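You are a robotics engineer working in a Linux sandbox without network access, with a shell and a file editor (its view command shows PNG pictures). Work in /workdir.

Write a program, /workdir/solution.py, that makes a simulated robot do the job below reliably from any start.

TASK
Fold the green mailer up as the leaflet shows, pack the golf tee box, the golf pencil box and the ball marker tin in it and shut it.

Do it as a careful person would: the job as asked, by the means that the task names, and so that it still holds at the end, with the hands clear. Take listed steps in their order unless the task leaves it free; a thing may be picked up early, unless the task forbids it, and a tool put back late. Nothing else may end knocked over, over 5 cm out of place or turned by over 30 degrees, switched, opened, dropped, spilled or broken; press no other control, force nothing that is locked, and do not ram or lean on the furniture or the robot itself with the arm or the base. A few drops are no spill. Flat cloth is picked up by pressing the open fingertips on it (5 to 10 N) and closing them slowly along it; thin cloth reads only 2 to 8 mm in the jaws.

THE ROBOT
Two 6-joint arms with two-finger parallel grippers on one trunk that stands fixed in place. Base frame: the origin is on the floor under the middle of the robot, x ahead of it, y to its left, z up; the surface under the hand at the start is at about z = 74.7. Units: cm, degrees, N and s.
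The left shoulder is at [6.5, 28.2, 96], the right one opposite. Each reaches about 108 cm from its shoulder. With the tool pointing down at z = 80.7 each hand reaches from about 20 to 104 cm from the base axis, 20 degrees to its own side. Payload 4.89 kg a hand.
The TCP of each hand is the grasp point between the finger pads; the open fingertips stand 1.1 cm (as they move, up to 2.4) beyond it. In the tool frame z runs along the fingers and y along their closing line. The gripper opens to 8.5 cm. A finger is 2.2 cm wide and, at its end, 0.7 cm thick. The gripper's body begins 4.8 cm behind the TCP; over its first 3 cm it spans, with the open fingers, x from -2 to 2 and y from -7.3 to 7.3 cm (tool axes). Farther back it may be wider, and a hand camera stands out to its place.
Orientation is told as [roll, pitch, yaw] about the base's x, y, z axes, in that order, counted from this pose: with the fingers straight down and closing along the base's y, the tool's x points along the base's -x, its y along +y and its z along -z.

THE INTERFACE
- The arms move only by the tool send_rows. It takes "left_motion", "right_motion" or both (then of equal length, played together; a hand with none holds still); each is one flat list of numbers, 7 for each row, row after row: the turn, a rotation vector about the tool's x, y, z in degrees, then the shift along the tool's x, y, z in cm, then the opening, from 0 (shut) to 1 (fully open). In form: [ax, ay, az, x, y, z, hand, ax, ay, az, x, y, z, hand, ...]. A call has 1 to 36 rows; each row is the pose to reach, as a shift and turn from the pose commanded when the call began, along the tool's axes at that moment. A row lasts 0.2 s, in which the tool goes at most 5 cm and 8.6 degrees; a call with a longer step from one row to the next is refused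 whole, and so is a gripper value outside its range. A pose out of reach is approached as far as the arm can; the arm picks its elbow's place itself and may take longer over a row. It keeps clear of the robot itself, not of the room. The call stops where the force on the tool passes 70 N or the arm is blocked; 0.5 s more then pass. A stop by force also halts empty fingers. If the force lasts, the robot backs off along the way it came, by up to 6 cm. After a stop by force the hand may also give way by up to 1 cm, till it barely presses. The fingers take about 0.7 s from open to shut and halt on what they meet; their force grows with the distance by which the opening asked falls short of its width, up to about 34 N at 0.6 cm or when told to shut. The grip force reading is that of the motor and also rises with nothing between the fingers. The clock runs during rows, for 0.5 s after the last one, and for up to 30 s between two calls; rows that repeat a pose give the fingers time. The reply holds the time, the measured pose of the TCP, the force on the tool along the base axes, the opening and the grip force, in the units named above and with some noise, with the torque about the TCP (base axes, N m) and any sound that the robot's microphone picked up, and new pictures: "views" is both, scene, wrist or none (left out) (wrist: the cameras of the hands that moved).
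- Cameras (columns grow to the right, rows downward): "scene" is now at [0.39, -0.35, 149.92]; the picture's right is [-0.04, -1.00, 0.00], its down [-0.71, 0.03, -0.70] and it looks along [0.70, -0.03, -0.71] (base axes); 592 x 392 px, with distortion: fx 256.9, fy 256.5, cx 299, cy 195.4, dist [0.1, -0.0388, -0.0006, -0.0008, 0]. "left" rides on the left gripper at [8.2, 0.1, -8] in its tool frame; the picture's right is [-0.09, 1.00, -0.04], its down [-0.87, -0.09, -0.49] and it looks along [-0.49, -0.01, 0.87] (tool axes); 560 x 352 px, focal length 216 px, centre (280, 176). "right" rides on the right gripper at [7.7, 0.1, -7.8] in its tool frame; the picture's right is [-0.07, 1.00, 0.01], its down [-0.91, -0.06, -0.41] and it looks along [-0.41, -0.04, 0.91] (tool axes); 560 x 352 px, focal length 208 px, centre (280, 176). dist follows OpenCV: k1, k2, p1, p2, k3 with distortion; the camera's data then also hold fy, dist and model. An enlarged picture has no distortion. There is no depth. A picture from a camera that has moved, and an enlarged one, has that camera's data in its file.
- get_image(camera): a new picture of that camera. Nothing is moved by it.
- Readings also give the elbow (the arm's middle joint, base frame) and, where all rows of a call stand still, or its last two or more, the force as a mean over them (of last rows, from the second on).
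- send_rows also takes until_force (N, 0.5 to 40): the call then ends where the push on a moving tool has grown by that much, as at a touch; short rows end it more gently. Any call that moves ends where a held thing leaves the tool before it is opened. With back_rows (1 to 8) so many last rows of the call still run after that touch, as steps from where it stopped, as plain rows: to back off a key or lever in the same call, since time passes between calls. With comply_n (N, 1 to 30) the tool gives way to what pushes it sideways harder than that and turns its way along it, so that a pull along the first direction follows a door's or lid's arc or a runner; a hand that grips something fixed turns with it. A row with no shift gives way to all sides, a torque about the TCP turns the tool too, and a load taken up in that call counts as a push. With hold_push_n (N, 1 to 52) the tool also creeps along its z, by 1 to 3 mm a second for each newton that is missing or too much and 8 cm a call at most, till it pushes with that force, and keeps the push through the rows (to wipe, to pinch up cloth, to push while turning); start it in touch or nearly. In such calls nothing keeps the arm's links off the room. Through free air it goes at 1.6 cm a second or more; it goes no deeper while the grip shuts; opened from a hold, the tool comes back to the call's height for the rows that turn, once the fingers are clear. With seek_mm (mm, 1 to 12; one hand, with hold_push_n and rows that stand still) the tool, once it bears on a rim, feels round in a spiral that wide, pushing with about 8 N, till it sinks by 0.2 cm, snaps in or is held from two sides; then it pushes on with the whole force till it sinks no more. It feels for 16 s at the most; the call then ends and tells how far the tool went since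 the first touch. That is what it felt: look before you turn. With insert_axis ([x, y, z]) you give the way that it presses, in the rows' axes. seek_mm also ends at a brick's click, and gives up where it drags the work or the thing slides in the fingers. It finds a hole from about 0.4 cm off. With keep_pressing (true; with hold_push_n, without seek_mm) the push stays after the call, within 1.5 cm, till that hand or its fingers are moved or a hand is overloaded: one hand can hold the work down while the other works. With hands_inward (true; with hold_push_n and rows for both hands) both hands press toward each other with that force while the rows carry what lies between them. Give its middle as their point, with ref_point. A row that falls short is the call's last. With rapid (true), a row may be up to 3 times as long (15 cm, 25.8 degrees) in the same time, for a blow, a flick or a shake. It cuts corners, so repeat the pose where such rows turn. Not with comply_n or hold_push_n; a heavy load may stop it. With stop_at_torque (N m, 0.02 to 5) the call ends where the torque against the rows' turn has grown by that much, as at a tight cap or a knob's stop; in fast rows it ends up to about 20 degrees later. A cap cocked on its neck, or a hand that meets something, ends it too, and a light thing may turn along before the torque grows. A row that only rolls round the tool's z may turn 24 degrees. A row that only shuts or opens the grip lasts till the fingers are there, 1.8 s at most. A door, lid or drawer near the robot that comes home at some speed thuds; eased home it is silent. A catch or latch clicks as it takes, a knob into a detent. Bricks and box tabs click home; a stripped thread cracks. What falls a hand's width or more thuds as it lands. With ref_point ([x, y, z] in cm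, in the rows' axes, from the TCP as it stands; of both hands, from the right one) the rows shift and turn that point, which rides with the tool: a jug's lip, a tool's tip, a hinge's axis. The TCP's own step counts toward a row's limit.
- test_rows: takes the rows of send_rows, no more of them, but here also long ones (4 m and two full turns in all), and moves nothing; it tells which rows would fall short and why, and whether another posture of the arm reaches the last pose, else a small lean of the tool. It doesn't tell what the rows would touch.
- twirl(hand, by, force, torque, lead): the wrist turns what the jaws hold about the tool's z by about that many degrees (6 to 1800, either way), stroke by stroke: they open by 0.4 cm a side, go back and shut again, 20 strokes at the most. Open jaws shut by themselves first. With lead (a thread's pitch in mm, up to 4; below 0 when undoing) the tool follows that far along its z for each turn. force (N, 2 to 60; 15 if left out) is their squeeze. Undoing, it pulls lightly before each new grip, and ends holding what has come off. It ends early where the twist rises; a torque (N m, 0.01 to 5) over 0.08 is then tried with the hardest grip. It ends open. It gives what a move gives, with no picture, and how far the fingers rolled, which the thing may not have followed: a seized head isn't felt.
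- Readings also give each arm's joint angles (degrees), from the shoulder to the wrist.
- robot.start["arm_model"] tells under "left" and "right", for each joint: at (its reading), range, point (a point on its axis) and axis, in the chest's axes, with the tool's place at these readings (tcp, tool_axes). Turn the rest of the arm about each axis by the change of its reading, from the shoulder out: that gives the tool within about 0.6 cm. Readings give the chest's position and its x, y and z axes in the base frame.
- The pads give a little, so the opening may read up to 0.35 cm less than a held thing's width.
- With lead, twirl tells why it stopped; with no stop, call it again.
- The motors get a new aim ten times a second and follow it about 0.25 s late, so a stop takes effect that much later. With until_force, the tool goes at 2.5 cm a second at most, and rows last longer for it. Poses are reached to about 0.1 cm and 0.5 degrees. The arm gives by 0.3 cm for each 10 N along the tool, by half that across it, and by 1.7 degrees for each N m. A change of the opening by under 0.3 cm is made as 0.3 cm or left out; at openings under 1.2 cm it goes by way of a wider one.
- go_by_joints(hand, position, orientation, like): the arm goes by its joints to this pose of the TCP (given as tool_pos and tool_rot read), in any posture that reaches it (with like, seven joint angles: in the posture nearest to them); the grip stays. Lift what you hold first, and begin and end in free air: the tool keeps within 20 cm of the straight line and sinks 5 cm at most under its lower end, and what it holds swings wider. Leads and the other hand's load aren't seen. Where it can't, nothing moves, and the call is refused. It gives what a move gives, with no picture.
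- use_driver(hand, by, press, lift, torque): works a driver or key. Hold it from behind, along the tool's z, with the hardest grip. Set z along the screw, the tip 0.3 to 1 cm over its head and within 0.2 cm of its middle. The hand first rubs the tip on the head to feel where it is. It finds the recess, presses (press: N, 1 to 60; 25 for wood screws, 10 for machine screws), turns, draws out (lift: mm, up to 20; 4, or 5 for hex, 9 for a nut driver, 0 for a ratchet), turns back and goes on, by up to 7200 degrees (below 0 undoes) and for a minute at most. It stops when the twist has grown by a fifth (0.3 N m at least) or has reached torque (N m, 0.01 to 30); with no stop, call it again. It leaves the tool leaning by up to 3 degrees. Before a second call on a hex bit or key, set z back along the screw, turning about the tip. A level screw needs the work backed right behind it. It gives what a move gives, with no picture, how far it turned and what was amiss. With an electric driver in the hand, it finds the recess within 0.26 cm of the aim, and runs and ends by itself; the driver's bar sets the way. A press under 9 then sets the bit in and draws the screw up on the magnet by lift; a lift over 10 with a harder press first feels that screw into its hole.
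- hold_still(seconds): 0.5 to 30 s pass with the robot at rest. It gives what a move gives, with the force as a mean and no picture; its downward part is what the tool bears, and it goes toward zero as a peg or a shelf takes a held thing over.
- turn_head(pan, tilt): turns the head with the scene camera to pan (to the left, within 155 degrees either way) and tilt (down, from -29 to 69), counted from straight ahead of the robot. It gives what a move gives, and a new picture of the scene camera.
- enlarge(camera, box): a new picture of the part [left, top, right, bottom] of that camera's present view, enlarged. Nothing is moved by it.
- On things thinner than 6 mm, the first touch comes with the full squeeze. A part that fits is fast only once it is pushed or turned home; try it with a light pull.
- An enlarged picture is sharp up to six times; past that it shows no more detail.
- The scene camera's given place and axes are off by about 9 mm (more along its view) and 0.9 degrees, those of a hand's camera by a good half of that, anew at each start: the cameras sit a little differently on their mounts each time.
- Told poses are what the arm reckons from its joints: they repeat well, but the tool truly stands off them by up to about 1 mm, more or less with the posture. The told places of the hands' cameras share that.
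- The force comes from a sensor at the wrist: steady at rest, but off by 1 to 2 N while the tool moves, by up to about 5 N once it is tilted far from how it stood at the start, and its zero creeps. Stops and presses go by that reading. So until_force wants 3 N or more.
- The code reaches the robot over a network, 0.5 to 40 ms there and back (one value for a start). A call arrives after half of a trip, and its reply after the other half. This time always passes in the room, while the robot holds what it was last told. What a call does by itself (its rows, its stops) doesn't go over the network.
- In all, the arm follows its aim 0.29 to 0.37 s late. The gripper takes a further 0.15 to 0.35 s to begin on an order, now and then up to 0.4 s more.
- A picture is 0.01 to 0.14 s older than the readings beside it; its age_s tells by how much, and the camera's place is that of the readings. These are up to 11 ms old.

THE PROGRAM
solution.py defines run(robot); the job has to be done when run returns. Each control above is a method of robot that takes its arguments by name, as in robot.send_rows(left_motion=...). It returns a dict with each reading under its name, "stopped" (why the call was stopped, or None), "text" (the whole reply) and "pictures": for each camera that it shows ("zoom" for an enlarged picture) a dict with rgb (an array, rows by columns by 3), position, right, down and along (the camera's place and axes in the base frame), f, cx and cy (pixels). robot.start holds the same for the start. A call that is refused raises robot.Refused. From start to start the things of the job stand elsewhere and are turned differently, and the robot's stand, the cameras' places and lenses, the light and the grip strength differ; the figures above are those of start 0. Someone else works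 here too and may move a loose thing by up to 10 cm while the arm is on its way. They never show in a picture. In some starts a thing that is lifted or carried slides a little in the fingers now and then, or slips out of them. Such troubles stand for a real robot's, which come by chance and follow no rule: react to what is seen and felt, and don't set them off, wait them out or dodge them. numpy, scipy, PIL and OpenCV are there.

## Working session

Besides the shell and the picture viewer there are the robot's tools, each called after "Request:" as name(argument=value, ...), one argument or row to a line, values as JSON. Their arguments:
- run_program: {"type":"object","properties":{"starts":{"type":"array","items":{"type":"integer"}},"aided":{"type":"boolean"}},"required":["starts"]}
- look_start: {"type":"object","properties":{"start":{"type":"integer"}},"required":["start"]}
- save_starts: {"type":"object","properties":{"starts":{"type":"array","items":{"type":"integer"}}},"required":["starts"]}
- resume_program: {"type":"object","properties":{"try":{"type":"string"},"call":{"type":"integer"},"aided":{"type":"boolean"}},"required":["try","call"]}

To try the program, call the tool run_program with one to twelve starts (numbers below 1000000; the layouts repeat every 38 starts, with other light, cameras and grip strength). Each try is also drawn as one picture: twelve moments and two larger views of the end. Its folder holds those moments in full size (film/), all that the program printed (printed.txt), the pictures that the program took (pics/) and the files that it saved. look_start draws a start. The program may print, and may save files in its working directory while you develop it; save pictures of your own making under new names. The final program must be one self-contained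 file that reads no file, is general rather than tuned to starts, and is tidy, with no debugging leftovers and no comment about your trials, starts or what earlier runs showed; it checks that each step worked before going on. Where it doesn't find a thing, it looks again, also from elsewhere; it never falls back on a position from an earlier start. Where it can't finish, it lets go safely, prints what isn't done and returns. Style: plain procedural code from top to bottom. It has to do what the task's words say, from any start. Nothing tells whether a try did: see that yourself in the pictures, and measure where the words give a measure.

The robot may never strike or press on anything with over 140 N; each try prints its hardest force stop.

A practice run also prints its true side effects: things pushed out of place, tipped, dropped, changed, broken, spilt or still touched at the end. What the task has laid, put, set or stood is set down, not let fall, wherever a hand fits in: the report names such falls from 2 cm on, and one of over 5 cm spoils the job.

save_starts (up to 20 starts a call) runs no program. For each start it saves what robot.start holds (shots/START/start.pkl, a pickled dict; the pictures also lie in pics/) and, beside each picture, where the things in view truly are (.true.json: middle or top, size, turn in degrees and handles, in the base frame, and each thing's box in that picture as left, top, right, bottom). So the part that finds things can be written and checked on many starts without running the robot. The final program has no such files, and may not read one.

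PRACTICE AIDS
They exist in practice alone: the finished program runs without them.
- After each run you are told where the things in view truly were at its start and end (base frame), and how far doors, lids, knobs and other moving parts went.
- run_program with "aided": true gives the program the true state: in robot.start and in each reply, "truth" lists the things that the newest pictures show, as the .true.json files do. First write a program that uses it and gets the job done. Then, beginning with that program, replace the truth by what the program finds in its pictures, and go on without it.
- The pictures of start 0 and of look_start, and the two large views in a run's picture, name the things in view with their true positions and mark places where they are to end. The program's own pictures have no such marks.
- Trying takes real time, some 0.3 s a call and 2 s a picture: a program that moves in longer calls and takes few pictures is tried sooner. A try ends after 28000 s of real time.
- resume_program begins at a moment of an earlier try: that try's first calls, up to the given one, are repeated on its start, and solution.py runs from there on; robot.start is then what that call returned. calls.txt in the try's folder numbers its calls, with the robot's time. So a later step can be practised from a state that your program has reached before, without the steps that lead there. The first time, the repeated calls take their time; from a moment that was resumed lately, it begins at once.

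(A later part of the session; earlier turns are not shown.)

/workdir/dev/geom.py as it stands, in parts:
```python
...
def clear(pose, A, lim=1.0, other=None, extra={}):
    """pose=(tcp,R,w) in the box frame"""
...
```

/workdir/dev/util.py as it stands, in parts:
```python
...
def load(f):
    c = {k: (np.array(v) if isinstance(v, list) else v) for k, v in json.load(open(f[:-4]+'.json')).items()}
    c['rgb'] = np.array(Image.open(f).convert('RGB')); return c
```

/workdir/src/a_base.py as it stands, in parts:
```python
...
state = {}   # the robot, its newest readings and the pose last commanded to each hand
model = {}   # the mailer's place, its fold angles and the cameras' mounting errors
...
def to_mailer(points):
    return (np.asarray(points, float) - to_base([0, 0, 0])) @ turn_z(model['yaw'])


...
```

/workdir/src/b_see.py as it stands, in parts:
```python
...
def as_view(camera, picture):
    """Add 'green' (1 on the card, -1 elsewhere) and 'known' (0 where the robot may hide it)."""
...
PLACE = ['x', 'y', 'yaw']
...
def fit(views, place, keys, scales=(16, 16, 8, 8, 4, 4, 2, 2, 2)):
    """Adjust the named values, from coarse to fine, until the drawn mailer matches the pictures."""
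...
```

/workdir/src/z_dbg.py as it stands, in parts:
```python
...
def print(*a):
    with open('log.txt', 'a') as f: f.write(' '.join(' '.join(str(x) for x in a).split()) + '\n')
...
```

View /workdir/pics/s.png

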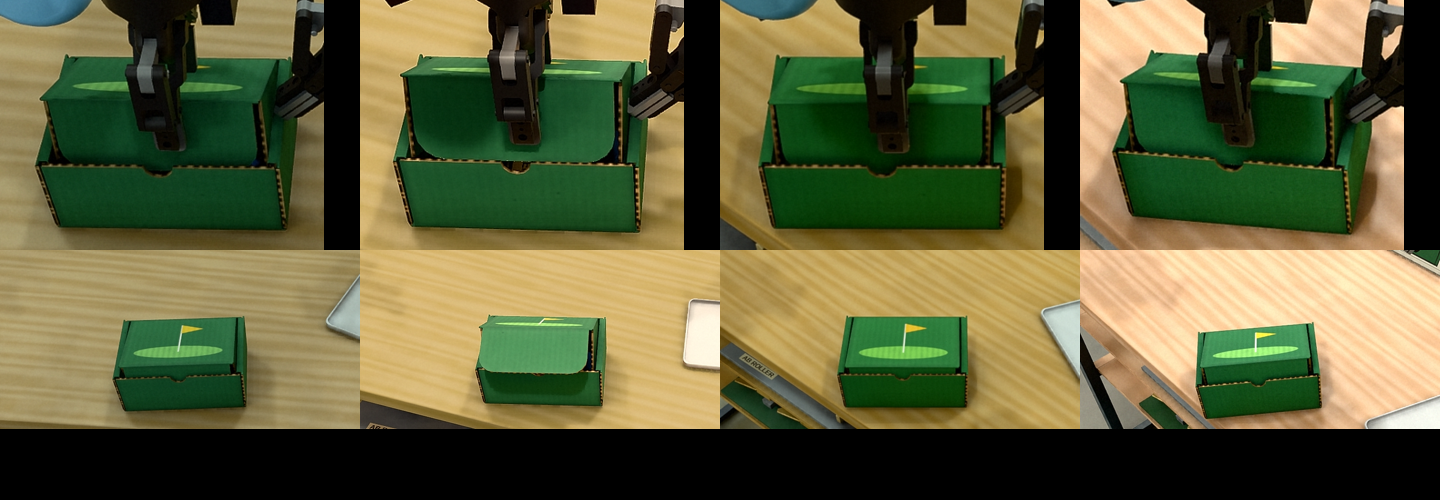

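```bash
cd /workdir && for s in 1 7 3 4 15 17; do echo "## $s"; grep -E '^(gripped|down|pushed)' runs/034_start$s/log.txt | sed -E 's/ [LR](WT|IW)=[0-9/]+//g; s/ L0.00 F[-0-9,]+//' | cut -c1-80 | paste -sd'|' ; grep -B1 '^look' runs/034_start$s/log.txt | grep '^right' | cut -c7-110; done; python3 - <<'E'
from PIL import Image
import glob
W=Image.new('RGB',(3*420,2*280))
for i,s in enumerate((1,7,3,4,15,17)):
    im=Image.open(sorted(glob.glob('/workdir/runs/034_start%d/it*.jpg'%s))[-1]); im.thumbnail((420,280)); W.paste(im,(i%3*420,i//3*280))
W.save('/workdir/pics/s.png')
E
```

```text
## 1
gripped 1.27 20.9N h270 s0.0 #207 R4.88 F0,-0,-1 M0.0,-0.1,0 t0|down 0.71/0.73 u 1.10 v 1.70 #212 R4.88 F-1,-0,0 M0.0,-0.1,0 t0|pushed #214 R3.44 F1,-1,-0 M0.1,-0.1,0 t0|gripped 1.26 12.5N h289 s0.0 #236 R4.84 F-0,-1,-0 M-0.0,-0.1,0 t0|down 1.00/0.84 u -1.10 v 0.00 #242 R4.84 F-0,0,0 M-0.0,-0.1,0 t0|pushed #244 R3.28 F-1,-1,-1 M-0.1,-0.1,0 t0|gripped 1.07 13.5N h290 s1.0 #270 R3.24 F-0,-1,-1 M0.0,-0.1,0 t0|down 1.90/0.83 u -0.01 v -1.00 #276 R3.24 F0,-1,0 M0.0,-0.1,0 t0|down 1.88/0.83 u -0.01 v -1.00 #278 R3.24 F-0,-1,1 M-0.1,-0.1,0 t0|down 1.89/0.83 u -0.01 v -1.00 #280 R3.24 F0,-0,0 M-0.1,-0.1,0 t0
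#219 0.98 at [4.89 1.79] 90 LW 4.7,4.7 err [-0.09 -0.22 -0.02] 0 true [5.0, 5.0] age 0
#249 0.85 at [-5.06 0.11] 90 LW 9.4,4.9 err [ 0.12 -0.24 0.18] 0 true [9.2, 4.9] age 0
#285 0.90 at [ 0. -0.3] 90 LW 9.0,3.2 err [ 0. -0.15 -0.02] 0 true [9.1, 3.3] age 0
## 7
gripped 1.24 17.0N h270 s0.0 #221 R5.00 F0,0,-1 M0.0,-0.1,0 t0|down 0.83/0.76 u 1.10 v 1.70 #226 R5.00 F-1,-0,-0 M0.0,-0.1,0 t0|pushed #228 R3.44 F-2,1,1 M0.1,-0.1,0 t0|gripped 1.28 7.2N h252 s0.0 #256 R4.24 F-0,0,-1 M-0.0,-0.2,0 t0|down 0.89/0.82 u -1.10 v 0.00 #262 R4.24 F-0,-0,-0 M-0.0,-0.2,0 t0|pushed #264 R3.36 F1,-0,-1 M-0.0,-0.2,0 t0|gripped 1.15 0.1N h275 s1.0 #290 R4.00 F-1,0,-1 M0.0,-0.2,0 t0|gripped 1.06 11.8N h275 s1.0 #329 R3.04 F-0,-0,-1 M0.0,-0.2,0 t0|down 1.66/0.84 u -0.34 v -1.00 #335 R3.04 F0,-0,1 M0.0,-0.2,0 t0
#233 0.98 at [4.7 1.73] 88 LW 4.8,4.8 err [-0. -0.32 0.01] 0 true [5.0, 5.0] age 0
#269 0.82 at [-5.27 -0.03] 90 LW 8.0,4.3 err [ 0.16 -0.16 0.01] 0 true [8.0, 4.3] age 0
#306 0.27 at [ 2.35 -4.69] 168 LW 8.8,3.2 err [30.02 2.24 -1.39] -73 true [8.8, 3.2] age 0
#340 0.88 at [-0.46 0.03] 90 LW 8.8,3.2 err [ 0.07 -0.28 0.21] 0 true [8.8, 3.2] age 0
## 3
gripped 1.00 17.5N h270 s0.0 #209 R5.24 F1,0,3 M-0.0,-0.1,0 t0|down 1.19/1.00 u 1.10 v 1.70 #214 R5.21 F0,0,1 M-0.0,-0.1,0 t0|pushed #216 R3.31 F0,1,-0 M0.2,-0.2,0 t0|gripped 1.23 5.0N h310 s0.0 #243 R4.45 F0,-0,1 M-0.0,-0.1,0 t0|down 1.39/0.87 u -1.10 v 0.86 #249 R4.41 F0,1,2 M-0.0,-0.1,0 t0|pushed #251 R3.34 F1,1,1 M-0.0,-0.1,0 t0|gripped 1.09 10.7N h398 s1.0 #274 R3.57 F0,0,-0 M0.0,-0.1,0 t0|down 1.60/0.81 u -0.29 v -1.00 #280 R3.57 F1,0,2 M0.0,-0.1,0 t0
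#221 0.97 at [4.71 1.87] 88 LW 5.0,5.0 err [-0.08 -0.28 0.04] 0 true [5.3, 5.3] age 0
#256 0.92 at [-5.16 0.92] 90 LW 8.5,4.3 err [ 0.16 0. -0.06] 0 true [8.3, 4.4] age 0
#285 0.89 at [-0.28 -0.03] 90 LW 10.2,3.6 err [-0.01 -0.1 0.04] 0 true [10.0, 3.6] age 0
## 4
gripped 1.24 15.8N h225 s0.0 #206 R5.08 F-1,1,0 M0.1,-0.1,0 t0|down 0.80/0.76 u 1.10 v 1.70 #211 R5.08 F-1,1,1 M0.1,-0.1,0 t0|pushed #213 R3.40 F0,1,1 M0.3,-0.1,0 t0|gripped 1.25 10.9N h268 s0.0 #237 R4.68 F-1,0,-0 M0.1,-0.1,0 t0|down 1.23/0.85 u -1.10 v 0.00 #243 R4.68 F-1,0,-0 M0.1,-0.1,0 t0|pushed #245 R3.44 F-2,0,-0 M0.1,-0.1,0 t0|gripped 0.90 7.0N h240 s1.0 #272 R3.24 F-0,0,0 M0.2,-0.1,0 t0|down 2.36/1.00 u -0.52 v -1.00 #278 R3.24 F-1,1,0 M0.2,-0.1,0 t0|down 2.34/1.00 u -0.52 v -1.00 #280 R3.24 F-1,1,0 M0.2,-0.1,0 t0|down 2.36/1.00 u -0.52 v -1.00 #282 R3.24 F-1,1,0 M0.2,-0.1,0 t0
#218 0.98 at [4.48 1.8 ] 88 LW 4.9,4.9 err [ 0.11 -0.15 0.11] 0 true [5.1, 5.1] age 0
#250 0.90 at [-5.42 0.26] 90 LW 8.9,4.6 err [ 0.35 -0.01 0.01] 0 true [8.9, 4.8] age 0
#287 0.87 at [-0.85 -0.31] 90 LW 9.0,3.2 err [0.31 0. 0.01] 0 true [9.0, 3.3] age 0
## 15
gripped 1.23 17.7N h270 s0.0 #205 R5.29 F0,-0,1 M0.2,-0.2,-0 t0|down 0.78/0.77 u 1.10 v 1.70 #210 R5.29 F0,-0,1 M0.2,-0.2,-0 t0|pushed #212 R3.40 F2,-1,2 M0.4,-0.1,-0 t0|gripped 1.35 4.0N h362 s0.0 #234 R4.85 F0,0,1 M0.1,-0.2,-0 t0|down 1.80/0.75 u -1.10 v 0.00 #240 R4.85 F-0,0,1 M0.1,-0.2,-0 t0|down 1.88/0.75 u -1.10 v 0.00 #242 R4.85 F0,-0,0 M0.1,-0.2,-0 t0|down 1.36/0.75 u -1.10 v 0.00 #244 R4.85 F0,-1,1 M0.1,-0.2,-0 t0|pushed #246 R3.40 F0,2,1 M0.1,-0.2,-0 t0|gripped 1.00 7.3N h343 s1.0 #269 R3.59 F0,1,1 M0.1,-0.2,-0 t0|down 2.43/0.90 u -0.45 v -1.00 #275 R3.59 F0,0,2 M0.1,-0.2,-0 t0|down 2.44/0.90 u -0.45 v -1.00 #277 R3.59 F0,0,2 M0.1,-0.1,-0 t0|down 2.44/0.90 u -0.45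 v -1.00 #279 R3.59 F0,-0,2 M0.1,-0.1,-0 t0
#217 0.98 at [4.49 1.77] 88 LW 5.0,5.0 err [ 0.15 -0.27 0.18] 0 true [5.3, 5.3] age 0
#251 0.86 at [-5.18 -0.36] 90 LW 9.2,4.6 err [ 0.28 -0.01 0.18] 0 true [9.1, 4.9] age 0
#284 0.85 at [-0.62 -0.38] 90 LW 10.2,3.6 err [ 0.15 -0.08 0.18] 0 true [10.0, 3.6] age 0
## 17
gripped 1.27 17.1N h270 s0.0 #225 R5.27 F1,-2,1 M0.2,-0.2,0 t0|down 0.80/0.73 u 1.10 v 1.70 #230 R5.27 F1,-2,2 M0.2,-0.2,0 t0|pushed #232 R3.44 F0,-2,2 M0.4,-0.2,0 t0|gripped 1.49 6.4N h388 s0.0 #255 R4.72 F0,-1,1 M0.2,-0.2,0 t0|down 2.06/0.61 u -1.10 v 0.00 #261 R4.72 F0,-1,1 M0.2,-0.2,0 t0|down 2.12/0.61 u -1.10 v 0.00 #263 R4.72 F1,-1,2 M0.2,-0.2,0 t0|down 1.79/0.61 u -1.10 v 0.00 #265 R4.72 F1,-2,0 M0.2,-0.2,0 t0|gripped 0.97 5.1N h360 s1.0 #288 R3.56 F1,-1,1 M0.2,-0.2,0 t0|down 2.88/0.93 u 1.46 v -1.00 #294 R3.56 F1,-2,1 M0.2,-0.2,0 t0|down 2.88/0.93 u 1.46 v -1.00 #296 R3.56 F2,-2,2 M0.2,0.1,0 t0|down 2.87/0.93 u 1.46 v -1.00 #298 R3.56 F1,-1,1 M0.2,0.1,0 t0
#237 0.98 at [4.43 1.55] 92 LW 5.0,5.0 err [ 0.13 -0.41 0.16] 0 true [5.3, 5.3] age 0
#270 0.89 at [-1.28 -0.14] 90 LW 8.9,4.6 err [ 0.36 -0.21 0.16] 0 true [8.9, 4.8] age 0
#303 0.72 at [1.52 0.62] 90 LW 10.4,3.6 err [ 0.06 -1. 1.86] 0 true [10.0, 3.6] age 0 tilt 1
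```

View /workdir/pics/s.png

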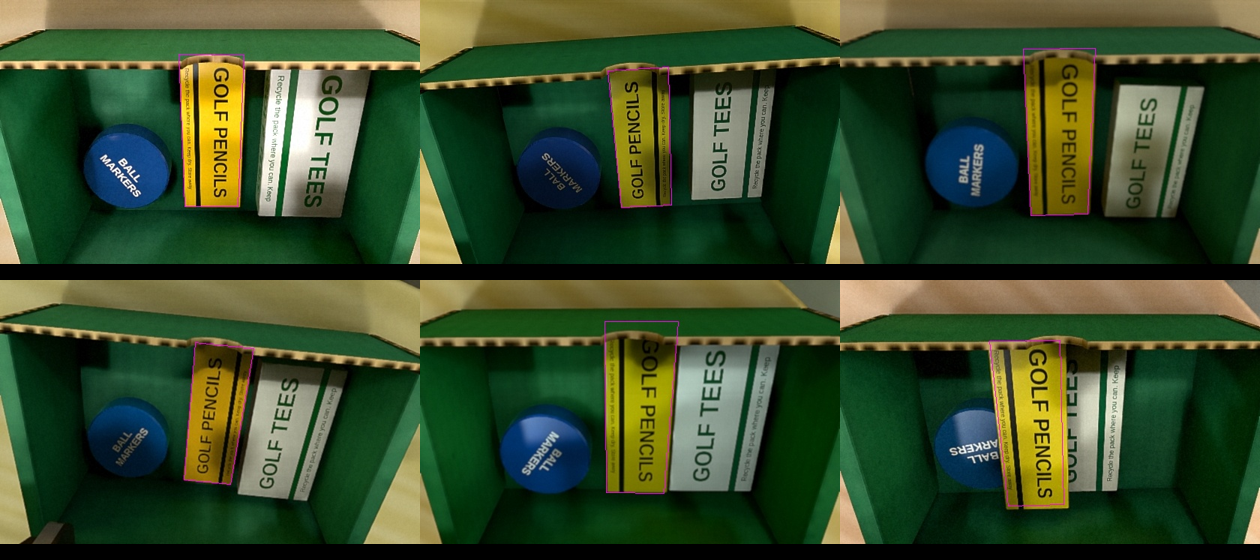

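```bash
cd /workdir && for s in 1 3 4 7 15 17; do echo -n "$s: "; grep -E '^(look|cal)' runs/034_start$s/log.txt | sed -E 's/.*err ([^ ]*) .*/\1/' | paste -sd' ' | sed 's/0\././g'; done; cd dev; cat > t7.py <<'E'
import pickle, glob, time, sys
for f in 'a_base', 'b_see': exec(open('../src/%s.py' % f).read())
for s0 in (4, 15, 17):
  fs = sorted(glob.glob('/workdir/runs/034_start%d/look*.pkl' % s0))
  for f in (fs[0], fs[-8]):
    V, m, a, T, tints = pickle.load(open(f, 'rb')); model.clear(); model.update(m); state.update(tints)
    V = [as_view(v['camera'], v) for v in V]; s = f[-14:]
    for vs in (V, V[:1], V[1:2], V[2:], V[1:]):
        b = fit(vs, m, PLACE+['lid']+list(a[0]), (16, 8, 4, 4, 2, 2)); model.update(b)
        s += ' | %s %.1f' % (np.round(to_mailer(T['green mailer']['centre'])[:2], 2), T['green mailer']['yaw']-b['yaw'])
    print(s)
E
python3 t7.py
```

```text
1: -.08,-.03,-.3 -.03,-.08,-.2 -.07,-.04,.3 -.00,-.10,.0 -.09,-.05,-.2 -.05,-.10,-.5 .06,-.17,-.8 .02,-.16,-.0 .01,-.14,.0 -.03,-.13,.0 .01,-.15,.1 -.03,-.21,.1 -.05,-.14,-.6 -.00,-.10,.1 .04,-.15,-.7 .03,-.01,.3
3: -.07,-.00,-.1 -.09,-.01,.0 -.05,-.08,.1 -.09,-.06,.0 -.07,-.07,-.2 -.09,.02,-.3 .12,-.08,-.3 -.06,-.17,-.5 -.04,-.14,.0 -.03,-.15,.1 .01,-.14,.0 .04,-.19,.1 -.02,-.08,-.2 .05,-.12,-.1 -.02,-.07,.1 -.06,-.01,-.5
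4: .09,.03,.3 .09,-.02,-.3 .09,-.01,-.2 .10,-.01,-.0 .10,-.05,.2 .17,-.02,.3 .18,-.09,.3 .15,-.14,.2 .12,-.11,.1 .13,-.13,.0 .17,-.13,.1 .19,-.17,.1 .16,-.07,-.2 .20,-.06,.2 .23,-.08,.0 .25,.06,-.4
7: .00,-.02,.4 -.02,-.08,-.3 -.03,-.05,-.1 -.09,-.06,.1 -.05,-.11,.2 -.04,-.14,.3 .05,-.23,.2 .01,-.20,.2 .05,-.14,.2 -.01,-.15,.2 .02,-.16,.3 .02,-.18,.3 .02,-.16,.3 -.04,-.22,.3 -.02,-.18,-.1 -.01,-.11,-.2 .03,-.16,-.3 .03,-.03,-.1
15: .08,.03,-.6 .09,-.04,-.6 .12,.02,-.5 .10,-.03,-.0 .15,.02,-.5 .20,-.14,-.8 .15,-.21,-.2 .17,-.22,-.2 .11,-.15,-.2 .14,-.18,-.1 .16,-.20,-.2 .15,-.16,-1.0 .13,-.18,-.3 .12,-.20,-.2 .08,-.02,-.4
17: .08,-.09,.1 .10,-.09,.3 .10,-.11,.4 .13,-.15,.1 .05,-.16,.2 .12,-.17,.4 .21,-.23,.3 .18,-.23,.3 .21,-.21,.0 .18,-.22,.0 .17,-.23,.0 .16,-.26,.3 .15,-.20,-.4 .19,-.24,-.3 .23,-.18,-.4 .12,-.15,.1
t4/look042.pkl | [ 0.1  -0.02] -0.3 | [ 0.11 -0.03] -0.3 | [ 0.15 -0.  ] -0.3 | [-0.02 -0.04] -0.2 | [ 0.07 -0.01] -0.3
t4/look189.pkl | [ 0.12 -0.11] 0.1 | [ 0.12 -0.09] 0.2 | [-0.11 -0.13] -0.0 | [ 0.35 -0.13] 0.2 | [ 0.1  -0.11] 0.1
15/look052.pkl | [ 0.09 -0.04] -0.6 | [ 0.08 -0.06] -0.6 | [0.23 0.01] -0.6 | [-0.   -0.05] -0.6 | [ 0.11 -0.02] -0.6
15/look190.pkl | [ 0.17 -0.22] -0.2 | [ 0.15 -0.26] -0.1 | [-0.15 -0.24] -0.4 | [ 0.4  -0.21] -0.1 | [ 0.18 -0.2 ] -0.2
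17/look062.pkl | [ 0.1  -0.09] 0.3 | [ 0.11 -0.1 ] 0.2 | [ 0.19 -0.1 ] 0.3 | [ 0.01 -0.07] 0.3 | [ 0.09 -0.09] 0.3
17/look210.pkl | [ 0.21 -0.21] 0.0 | [ 0.16 -0.19] 0.3 | [-0.05 -0.25] -0.1 | [ 0.45 -0.19] 0.1 | [ 0.24 -0.2 ] -0.0
```

```bash
cd /workdir && wc -l src/* && cat src/a_base.py src/b_see.py
```

```text
  174 src/a_base.py
  315 src/b_see.py
  153 src/c_place.py
  257 src/d_fold.py
  256 src/e_pack.py
   78 src/f_lid.py
   85 src/g_run.py
   60 src/z_dbg.py
 1378 total
"""Fold the green mailer, pack the three golf things in it and shut it.

Places on the mailer are given in its own frame: u to its right, v to its back and z up
from the table, with the origin under the middle of its base. Units are cm, degrees and N.
"""
import cv2
import numpy as np
from scipy.spatial.transform import Rotation

HANDS = ('left', 'right')
SIDE = {'left': -1, 'right': 1}
OTHER = {'left': 'right', 'right': 'left'}
OUTWARD = {'left': 180, 'right': 0}
UP = np.array([0.0, 0.0, 1.0])
DOWN = np.diag([-1.0, 1.0, -1.0])
OPEN = 8.5
CARD = 0.3

state = {}   # the robot, its newest readings and the pose last commanded to each hand
model = {}   # the mailer's place, its fold angles and the cameras' mounting errors


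# ---------------------------------------------------------------- geometry

def turn(vector):
    return cv2.Rodrigues(np.radians(np.asarray(vector, float)))[0]


def turn_x(angle):
    return turn([angle, 0, 0])


def turn_y(angle):
    return turn([0, angle, 0])


def turn_z(angle):
    return turn([0, 0, angle])


def cos_sin(angle):
    return np.cos(np.radians(angle)), np.sin(np.radians(angle))


def to_base(points, place=model):
    return np.asarray(points, float) @ turn_z(place['yaw']).T + [place['x'], place['y'], place['z']]


def to_mailer(points):
    return (np.asarray(points, float) - to_base([0, 0, 0])) @ turn_z(model['yaw'])


def tip_length(width):
    """How far the fingertips stand beyond the TCP at this opening."""
    return np.sqrt(5.715 ** 2 - (width / 2 - 0.544) ** 2) - 3.25


def tip_reach(tool, direction, half=(1.1, 0.42)):
    """How far the end face of the shut fingers extends from its middle in this direction."""
    return np.abs(tool.T @ direction)[:2] @ half


def aim(closing, toward=0, lean=0):
    """Tool axes that close along one azimuth, with the wrist leaning toward another."""
    c, s = cos_sin(toward)
    return turn([-s * lean, c * lean, 0]) @ turn_z(closing - 90) @ DOWN


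def pose(tip, tool, width=0, offset=(0, 0, 0)):
    """Hand pose that puts the point between the fingertips (plus a tool offset) at a mailer place."""
    axes = turn_z(model['yaw']) @ tool
    return to_base(tip) - axes @ (UP * tip_length(width) + offset), axes, width


def swing_twist(axes):
    """Split tool axes into a lean (a level rotation vector) and a turn about the upright."""
    wrist = -axes[:, 2]
    level = np.cross(UP, wrist)
    size = np.linalg.norm(level)
    swing = level / max(size, 1e-9) * np.degrees(np.arctan2(size, wrist[2]))
    rest = turn(-swing) @ axes @ DOWN
    return swing + UP * np.degrees(np.arctan2(rest[1, 0], rest[0, 0]))


# ---------------------------------------------------------------- motion

def measured(hand):
    reading = state['reading']
    axes = Rotation.from_euler('xyz', reading[hand + '_tool_rot'], degrees=True).as_matrix() @ DOWN
    return np.array(reading[hand + '_tool_pos'], float), axes


def opening(hand):
    return state['reading'][hand + '_grip_width']


def force(hand):
    return np.array(state['reading'][hand + '_contact_force']) @ turn_z(model['yaw'])


def fingertip(hand):
    position, axes = measured(hand)
    return to_mailer(position + axes[:, 2] * tip_length(opening(hand)))


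def wait(seconds):
    state['reading'] = state['robot'].hold_still(seconds=seconds)


def in_rows(paths, step, spin):
    """Cut the hands' paths into equally many rows of limited length and turn."""
    rows = {hand: [] for hand in paths}
    last = {hand: state[hand] for hand in paths}
    for index in range(max(len(path) for path in paths.values())):
        legs, count = {}, 1
        for hand, path in paths.items():
            goal = path[min(index, len(path) - 1)]
            start, end = (np.r_[p[0], swing_twist(p[1]), p[2]] for p in (last[hand], goal))
            change = end - start
            swing = np.hypot(change[3], change[4])
            angle = 1.05 * (0.6 * swing + max(abs(change[5]), 0.4 * swing))
            count = max(count, int(np.ceil(max(np.linalg.norm(change[:3]) / step, angle / spin))))
            legs[hand], last[hand] = (start, end), goal
        for hand, (start, end) in legs.items():
            for q in np.linspace(start, end, count + 1)[1:]:
                rows[hand].append((q[:3], turn([q[3], q[4], 0]) @ turn_z(q[5]) @ DOWN, q[6]))
    return rows


def move(paths, step=4.0, spin=8.0, **options):
    """Play a list of poses for one or both hands. True if the move ended early at a touch."""
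    rows = in_rows(paths, step, spin)
    while any(rows.values()):
        motions = {}
        for hand in rows:
            origin, frame, _ = state[hand]
            motions[hand + '_motion'] = [
                float(value) for position, axes, width in rows[hand][:36]
                for value in (*Rotation.from_matrix(frame.T @ axes).as_rotvec(degrees=True),
                              *(position - origin) @ frame, np.clip(width / OPEN, 0, 1))]
        reading = state['reading'] = state['robot'].send_rows(**motions, **options)
        state['clicks'] += sum(line.count('click') for line in reading['text'].split('\n') if 'heard' in line)
        stop = reading['stopped']
        done = int(stop.split('row ')[1].split()[0].strip(':')) if stop and 'in row ' in stop else 36
        for hand in rows:
            state[hand] = rows[hand][:done][-1]
        wanted = {hand: rows.get(hand, [])[done:] or [state[hand]] for hand in HANDS}
        rows = {hand: rows[hand][done:] for hand in rows}
        short = [hand for hand in HANDS if hand + ' hand out of reach' in reading['text']]
        for hand in HANDS if stop else short:
            state[hand] = (*measured(hand), state[hand][2])
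        if stop and 'held thing left' in stop:
            rows = in_rows(wanted, step, spin)
        elif stop and 'until_force' in options:
            return True
        elif stop:
            raise RuntimeError('a move was ' + stop)
        elif short and any(rows.values()):
            rows = in_rows(rows, step, spin)
    return False


def go(hand, *path, **options):
    return move({hand: path}, **options)


def lookout(hand):
    """Resting pose beside and above the mailer, from which the hand's camera sees all of it."""
    return pose([SIDE[hand] * 21, 0, 26], aim(180, OUTWARD[hand], 32))


def park():
    move({hand: [lookout(hand)] for hand in HANDS})


# ---------------------------------------------------------------- the mailer's shape

def mirrored(half):
    return half + [(-u, v) for u, v in half[::-1]]


def make_panels():
    """Each panel of the flat blank: its parent, a point on its crease, its folding axis, its outline."""
    panels = {
        'base': (None, (0, 0), (0, 0), mirrored([(8.83, -5.65), (8.83, 5.65)])),
        'front wall': ('base', (0, -5.65), (-1, 0), mirrored([(8.5, -12.92), (8.5, -5.65)])),
        'back wall': ('base', (0, 5.65), (1, 0), mirrored([(8.5, 5.65), (8.5, 12.93)])),
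        'lid': ('back wall', (0, 12.93), (1, 0), mirrored([(7.7, 12.93), (7.7, 23.9)])),
        'tuck': ('lid', (0, 23.9), (1, 0), mirrored([(7.17, 23.9), (7.17, 28.4), (6.5, 29.9), (5.1, 30.45)]))}
    ear = [(8.5, 6.03), (13.1, 6.03), (13.5, 6.43), (13.5, 11.15), (11.05, 12.5), (8.5, 12.68)]
    wing = [(7.7, 13.15), (8.65, 13.27), (9.7, 13.62), (10.8, 14.3), (11.95, 15.25), (13.3, 16.85),
            (13.86, 17.9), (13.86, 21.0), (7.7, 23.25)]
    for hand, sign in SIDE.items():
        for name, parent, outline in (
                ('front ear', 'front wall', [(u, -v) for u, v in ear]),
                ('back ear', 'back wall', ear),
                ('outer wall', 'base', [(8.83, -5.73), (16.13, -5.73), (16.13, 5.73), (8.83, 5.73)]),
                ('wall top', hand + ' outer wall', [(16.13, -5.3), (16.81, -5.3), (16.81, 5.3), (16.13, 5.3)]),
                ('inner wall', hand + ' wall top', [(16.81, -5.3), (23.7, -4.98), (23.7, 4.98), (16.81, 5.3)]),
                ('wing', 'lid', wing)):
            outline = [(sign * u, v) for u, v in outline]
            panels[hand + ' ' + name] = (parent, outline[0], (0, -sign), outline)
    return panels


PANELS = make_panels()


def make_mesh():
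    """Per panel the corners of both faces and the border lines; and the cut edges in short pieces."""
    corners, borders, pieces, facing, owner = [], [], [], [], []
    for index, (name, (_, _, _, outline)) in enumerate(PANELS.items()):
        outline = np.array(outline)
        creases = [p for other, p in PANELS.items() if p[0] and name in (other, p[0])]
        lines = []
        for a, b in zip(outline, np.roll(outline, -1, 0)):
            normal = np.array([b[1] - a[1], a[0] - b[0]]) / np.linalg.norm(b - a)
            normal *= np.sign(normal @ (a - outline.mean(0)))
            lines.append([*normal, -normal @ a])
            if any(abs(normal @ axis) + abs(normal @ (a - crease)) < 0.01 for _, crease, axis, _ in creases):
                continue
            cuts = np.linspace(a, b, int(np.linalg.norm(b - a) / 1.5) + 2)
            for p, q in zip(cuts, cuts[1:]):
                pieces.append([[*p, 0], [*q, 0], [*q, CARD], [*p, CARD]])
                facing.append([*normal, 0])
                owner.append(index)
        corners.append([[*p, z] for p in np.resize(outline, (9, 2)) for z in (0, CARD)])
        borders.append(np.resize(lines, (9, 3)))
    return [np.array(part) for part in (corners, borders, pieces, facing, owner)]


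CORNERS, BORDERS, PIECES, FACING, OWNER = make_mesh()


def panel_frames(place):
    """Turns and shifts that carry the flat panels to where they stand in the base frame."""
    frames = {None: (turn_z(place['yaw']), to_base([0, 0, 0], place))}
    for name, (parent, crease, axis, _) in PANELS.items():
        fold = turn(np.array([*axis, 0]) * place.get(name, 0))
        hinge = np.array([*crease, CARD / 2])
        axes, shift = frames[parent]
        frames[name] = axes @ fold, axes @ (hinge - fold @ hinge) + shift
    return [np.array([frames[name][part] for name in PANELS]) for part in (0, 1)]


# ---------------------------------------------------------------- cameras

def mounting(camera):
    return [(camera, index) for index in range(6)]


def eye(view, place=model):
    """Position and axes (right, down, along) of a picture's camera, less its mounting error."""
    axes = np.column_stack([view['right'], view['down'], view['along']])
    error = [place.get(key, 0) for key in mounting(view['camera'])]
    return view['position'] + axes @ error[:3], axes @ turn(error[3:])


def project(view, points, place=model):
    position, axes = eye(view, place)
    local = (points - position) @ axes
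    flat = local[..., :2] / np.maximum(local[..., 2:], 0.5)
    if view.get('dist') is not None:
        square = np.minimum((flat ** 2).sum(-1, keepdims=True), 3)
        flat = flat * (1 + view['dist'][0] * square + view['dist'][1] * square ** 2)
    return flat * [view['f'], view.get('fy', view['f'])] + [view['cx'], view['cy']]


def resample(view, image, points):
    """The image's values at a grid of points in the base frame; zero outside the picture."""
    return cv2.remap(image, project(view, points).astype(np.float32), None, cv2.INTER_LINEAR)


def as_view(camera, picture):
    """Add 'green' (1 on the card, -1 elsewhere) and 'known' (0 where the robot may hide it)."""
    red, green, blue = cv2.split(cv2.GaussianBlur(picture['rgb'].astype(np.float32), (0, 0), 0.7))
    tint = (green - red) / (green + red + 20)
    level = np.clip((tint - state.get(camera + ' tint', 0.11)) / 0.06, -1, 1)
    known = (blue < 1.08 * green) | (red > green)
    known &= (np.maximum(red, green) > 70) | (level > 0.99) | (red > 1.5 * blue + 10)
    known = known.astype(np.float32)
    return dict(picture, camera=camera, tint=tint, green=level * known, known=known)


def learn_colours(view):
    """Set the camera's limit between card and table from a view in which the mailer is placed."""
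    card = draw(view, model, view['green'].shape[::-1]) > 0
    known = view['known'] > 0
    if min((card & known).sum(), (~card & known).sum()) > 500:
        inside, outside = (np.median(view['tint'][part & known]) for part in (card, ~card))
        state[view['camera'] + ' tint'] = np.clip(0.6 * inside + 0.4 * outside, 0.02, 0.17)


def take_picture(camera):
    return as_view(camera, state['robot'].get_image(camera=camera)['pictures'][camera])


def zoom(camera, points, margin=0.12):
    """An enlarged picture round these points, or the whole picture if they are out of view."""
    view = dict(state['lens'][camera])
    if camera in HANDS:
        (position, axes), (position_then, axes_then) = measured(camera), view['hand']
        change = axes @ axes_then.T
        view.update({key: change @ view[key] for key in ('right', 'down', 'along')},
                    position=position + change @ (view['position'] - position_then))
    pixels = project(view, np.reshape(points, (-1, 3)))
    pad = margin * np.ptp(pixels, axis=0).max()
    box = np.clip([pixels.min(0) - pad, pixels.max(0) + pad], 0, view['rgb'].shape[1::-1])
    if (box[1] - box[0]).min() < 20:
        return take_picture(camera)
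    reply = state['robot'].enlarge(camera=camera, box=[int(value) for value in box.ravel()])
    return as_view(camera, reply['pictures']['zoom'])


# ---------------------------------------------------------------- finding the mailer

PLACE = ['x', 'y', 'yaw']


def card_corners(place=model):
    axes, shift = panel_frames(place)
    return CORNERS @ axes.transpose(0, 2, 1) + shift[:, None]


def draw(view, place, size):
    """How the mailer would look in this view: 1 on its green faces, -1 on cut edges and elsewhere."""
    axes, shift = panel_frames(place)
    position = eye(view, place)[0]
    pieces = PIECES @ axes[OWNER].transpose(0, 2, 1) + shift[OWNER, None]
    toward = np.einsum('nij,nj,ni->n', axes[OWNER], FACING, position - pieces[:, 0]) > 0
    pieces, owner = pieces[toward], OWNER[toward]
    ends = (pieces.mean(1) - shift[:, None]) @ axes
    rays = (position - shift[:, None]) @ axes - ends
    along = (CARD / 2 - ends[..., 2]) / (rays[..., 2] + 1e-9)
    hits = ends + rays * along[..., None]
    hits[..., 2] = 1
    hidden = ((hits @ BORDERS.transpose(0, 2, 1)).max(2) < 0.1) & (along > 0) & (along < 1)
    hidden[owner, np.arange(len(owner))] = False

    def fine(points):
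        return np.round((project(view, points, place) * 2 + 0.5) * 16).astype(np.int32)

    image = np.zeros(np.multiply(view['green'].shape, 2), np.uint8)
    for corners in fine(CORNERS @ axes.transpose(0, 2, 1) + shift[:, None]):
        cv2.fillConvexPoly(image, cv2.convexHull(corners), 255, shift=4)
    for piece in fine(pieces[~hidden.any(0)]):
        cv2.fillConvexPoly(image, piece, 0, shift=4)
    image = cv2.resize(image, view['green'].shape[::-1], interpolation=cv2.INTER_AREA)
    return cv2.resize(image, size, interpolation=cv2.INTER_AREA).astype(np.float32) / 127.5 - 1


def agreement(views, place):
    """Green seen on the drawn mailer less other colours seen on it, as a share of all green seen."""
    score = sum(((draw(view, place, view['green'].shape[::-1]) + 1) / 2 * view['green']).sum() for view in views)
    return score / (1 + sum(np.maximum(view['green'], 0).sum() for view in views))


def spread(key):
    """How far a value may plausibly lie from its last estimate, and a change that just shows."""
    if key in PANELS:
        return 15, 0.3
    if isinstance(key, tuple):
        return (1.0 if key[0] == 'scene' else 0.5), 0.05
    return (10, 0.15) if key == 'yaw' else (5, 0.05)


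def fit(views, place, keys, scales=(16, 16, 8, 8, 4, 4, 2, 2, 2)):
    """Adjust the named values, from coarse to fine, until the drawn mailer matches the pictures."""
    first = np.array([place.get(key, 0) for key in keys], float)
    sigma, nudge = np.array([spread(key) for key in keys]).T
    values = first.copy()
    for scale in scales:
        place = {**place, **dict(zip(keys, values))}
        normal, pull = np.diag(1 / sigma ** 2), (first - values) / sigma ** 2
        for view in views:
            size = tuple(max(4, side // scale) for side in view['green'].shape[::-1])
            known, green = (cv2.resize(view[part], size, interpolation=cv2.INTER_AREA) for part in ('known', 'green'))

            def misfit(change):
                return cv2.GaussianBlur(known * draw(view, {**place, **change}, size) - green, (3, 3), 0).ravel()

            error = misfit({})
            slopes = np.zeros((len(keys), error.size), np.float32)
            for index, (key, step) in enumerate(zip(keys, nudge * scale)):
                if not isinstance(key, tuple) or key[0] == view['camera']:
                    slopes[index] = (misfit({key: place[key] + step}) - misfit({key: place[key] - step})) / (2 * step)
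            weighted = slopes / (1 + error ** 2 * 4 / scale)
            normal += weighted @ slopes.T
            pull -= weighted @ error
        values += np.clip(np.linalg.solve(normal, pull), -4 * nudge * scale, 4 * nudge * scale)
    return {**place, **dict(zip(keys, values))}


def table_grid():
    """Points a centimetre apart at table height; rows run along x and columns along y."""
    x, y = np.mgrid[0:140, -70:100]
    return np.dstack([x, y, np.full(x.shape, model['z'])])


def footprint(place, grid):
    """The cells of the grid that the mailer covers, seen from above."""
    image = np.zeros(grid.shape[:2], np.uint8)
    for corners in card_corners(place):
        cells = np.round((corners - grid[0, 0])[:, 1::-1] * 16).astype(np.int32)
        cv2.fillConvexPoly(image, cv2.convexHull(cells), 1, shift=4)
    return image


def search_blank(view):
    """The best place for the flat blank anywhere on the table, and how well it matches there."""
    grid = table_grid()
    seen = cv2.copyMakeBorder(resample(view, view['green'], grid), *[34] * 4, cv2.BORDER_CONSTANT)
    best = (-np.inf, {})
    for yaw in range(-270, 90, 6):
        shape = footprint(dict(zip('xyz', grid[34, 34]), yaw=yaw), grid[:69, :69]).astype(np.float32)
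        _, score, _, (column, row) = cv2.minMaxLoc(cv2.matchTemplate(seen, shape / shape.sum(), cv2.TM_CCORR))
        if score > best[0]:
            best = score, dict(zip('xyz', grid[row, column]), yaw=yaw)
    return best


def find_blank():
    """Take the hands out of the way and find the flat blank; returns the head camera's view."""
    move({'left': [(np.array([48.0, 46, 106]), DOWN, 0)], 'right': [(np.array([48.0, -38, 106]), DOWN, 0)]})
    for pan, tilt in ((4, 50), (25, 50), (-15, 50), (4, 66)):
        view = as_view('scene', state['robot'].turn_head(pan=pan, tilt=tilt)['pictures']['scene'])
        state['lens']['scene'] = view
        score, place = search_blank(view)
        if score > 0.45:
            model.update(fit([view], {**model, **place}, PLACE, (4, 2, 2)))
            learn_colours(view)
            return view
    raise RuntimeError('the flat mailer was not found')


def calibrate():
    """Work out the cameras' mounting errors from the flat blank, seen from two poses of each hand."""
    move({hand: [pose([SIDE[hand] * 19, 7, 21], aim(180 + 90 * SIDE[hand], OUTWARD[hand], 15))] for hand in HANDS})
    wait(0.5)
    views = [take_picture(hand) for hand in HANDS]
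    park()
    wait(0.5)
    views += [zoom(camera, card_corners()) for camera in ('scene', *HANDS)]
    keep('cal', views)  #DBG
    model.update(follow(views, model))
    for view in views[2:]:
        learn_colours(view)
    views = [as_view(view['camera'], view) for view in views]
    model.update(fit(views, model, PLACE + mounting('scene') + mounting('left') + mounting('right')))
    compare('cal', views)  #DBG


def follow(views, place):
    """The mailer's place in these views, also where it has been moved by a hand's width."""
    best = fit(views, place, PLACE, (32, 16, 16, 8))
    if np.hypot(best['x'] - place['x'], best['y'] - place['y']) > 3:
        guesses = [fit(views, {**best, 'yaw': best['yaw'] + change}, PLACE, (32, 32, 16, 16, 8, 8)) for change in (-30, 0, 30)]
        best = max(guesses, key=lambda guess: agreement(views, guess))
    return best


def look(*changed):
    """Measure the mailer's place and folds from the lookouts; changed names the folds just worked on."""
    park()
    wait(0.5)
    folds = [name for name, (parent, *_) in PANELS.items()
             if name not in state['locked'] and (name in changed or max(abs(model[name]), abs(model.get(parent, 0))) > 5)]
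    guesses = [model, {**model, **{name: 0 for name in changed}}]
    views = [zoom(camera, [card_corners(guess) for guess in guesses]) for camera in ('scene', *HANDS)]
    keep('look', views, changed)  #DBG
    best = max(guesses + [follow(views, guess) for guess in guesses], key=lambda guess: agreement(views, guess))
    for scales in ((8, 8, 4), (4, 4, 2, 2)):
        for name in changed:
            best = max(({**best, name: angle} for angle in range(-30, 116, 3)), key=lambda guess: agreement(views, guess))
        best = fit(views, best, PLACE + folds, scales)
    model.update(best)
    compare('look', views)  #DBG
    if agreement(views, model) < 0.5:
        raise RuntimeError('the mailer is not where it was')


def confirm_place(hand):
    """Check with the free hand's camera that the mailer was not moved before it was held."""
    view = zoom(hand, card_corners())
    seen = fit([view], model, PLACE, (16, 16, 8, 4, 4))
    show('confirm %s' % np.round([seen[k] - model[k] for k in PLACE], 2))  #DBG
    if np.hypot(seen['x'] - model['x'], seen['y'] - model['y']) > 1 or abs(seen['yaw'] - model['yaw']) > 4:
        raise RuntimeError('the mailer has moved')
```

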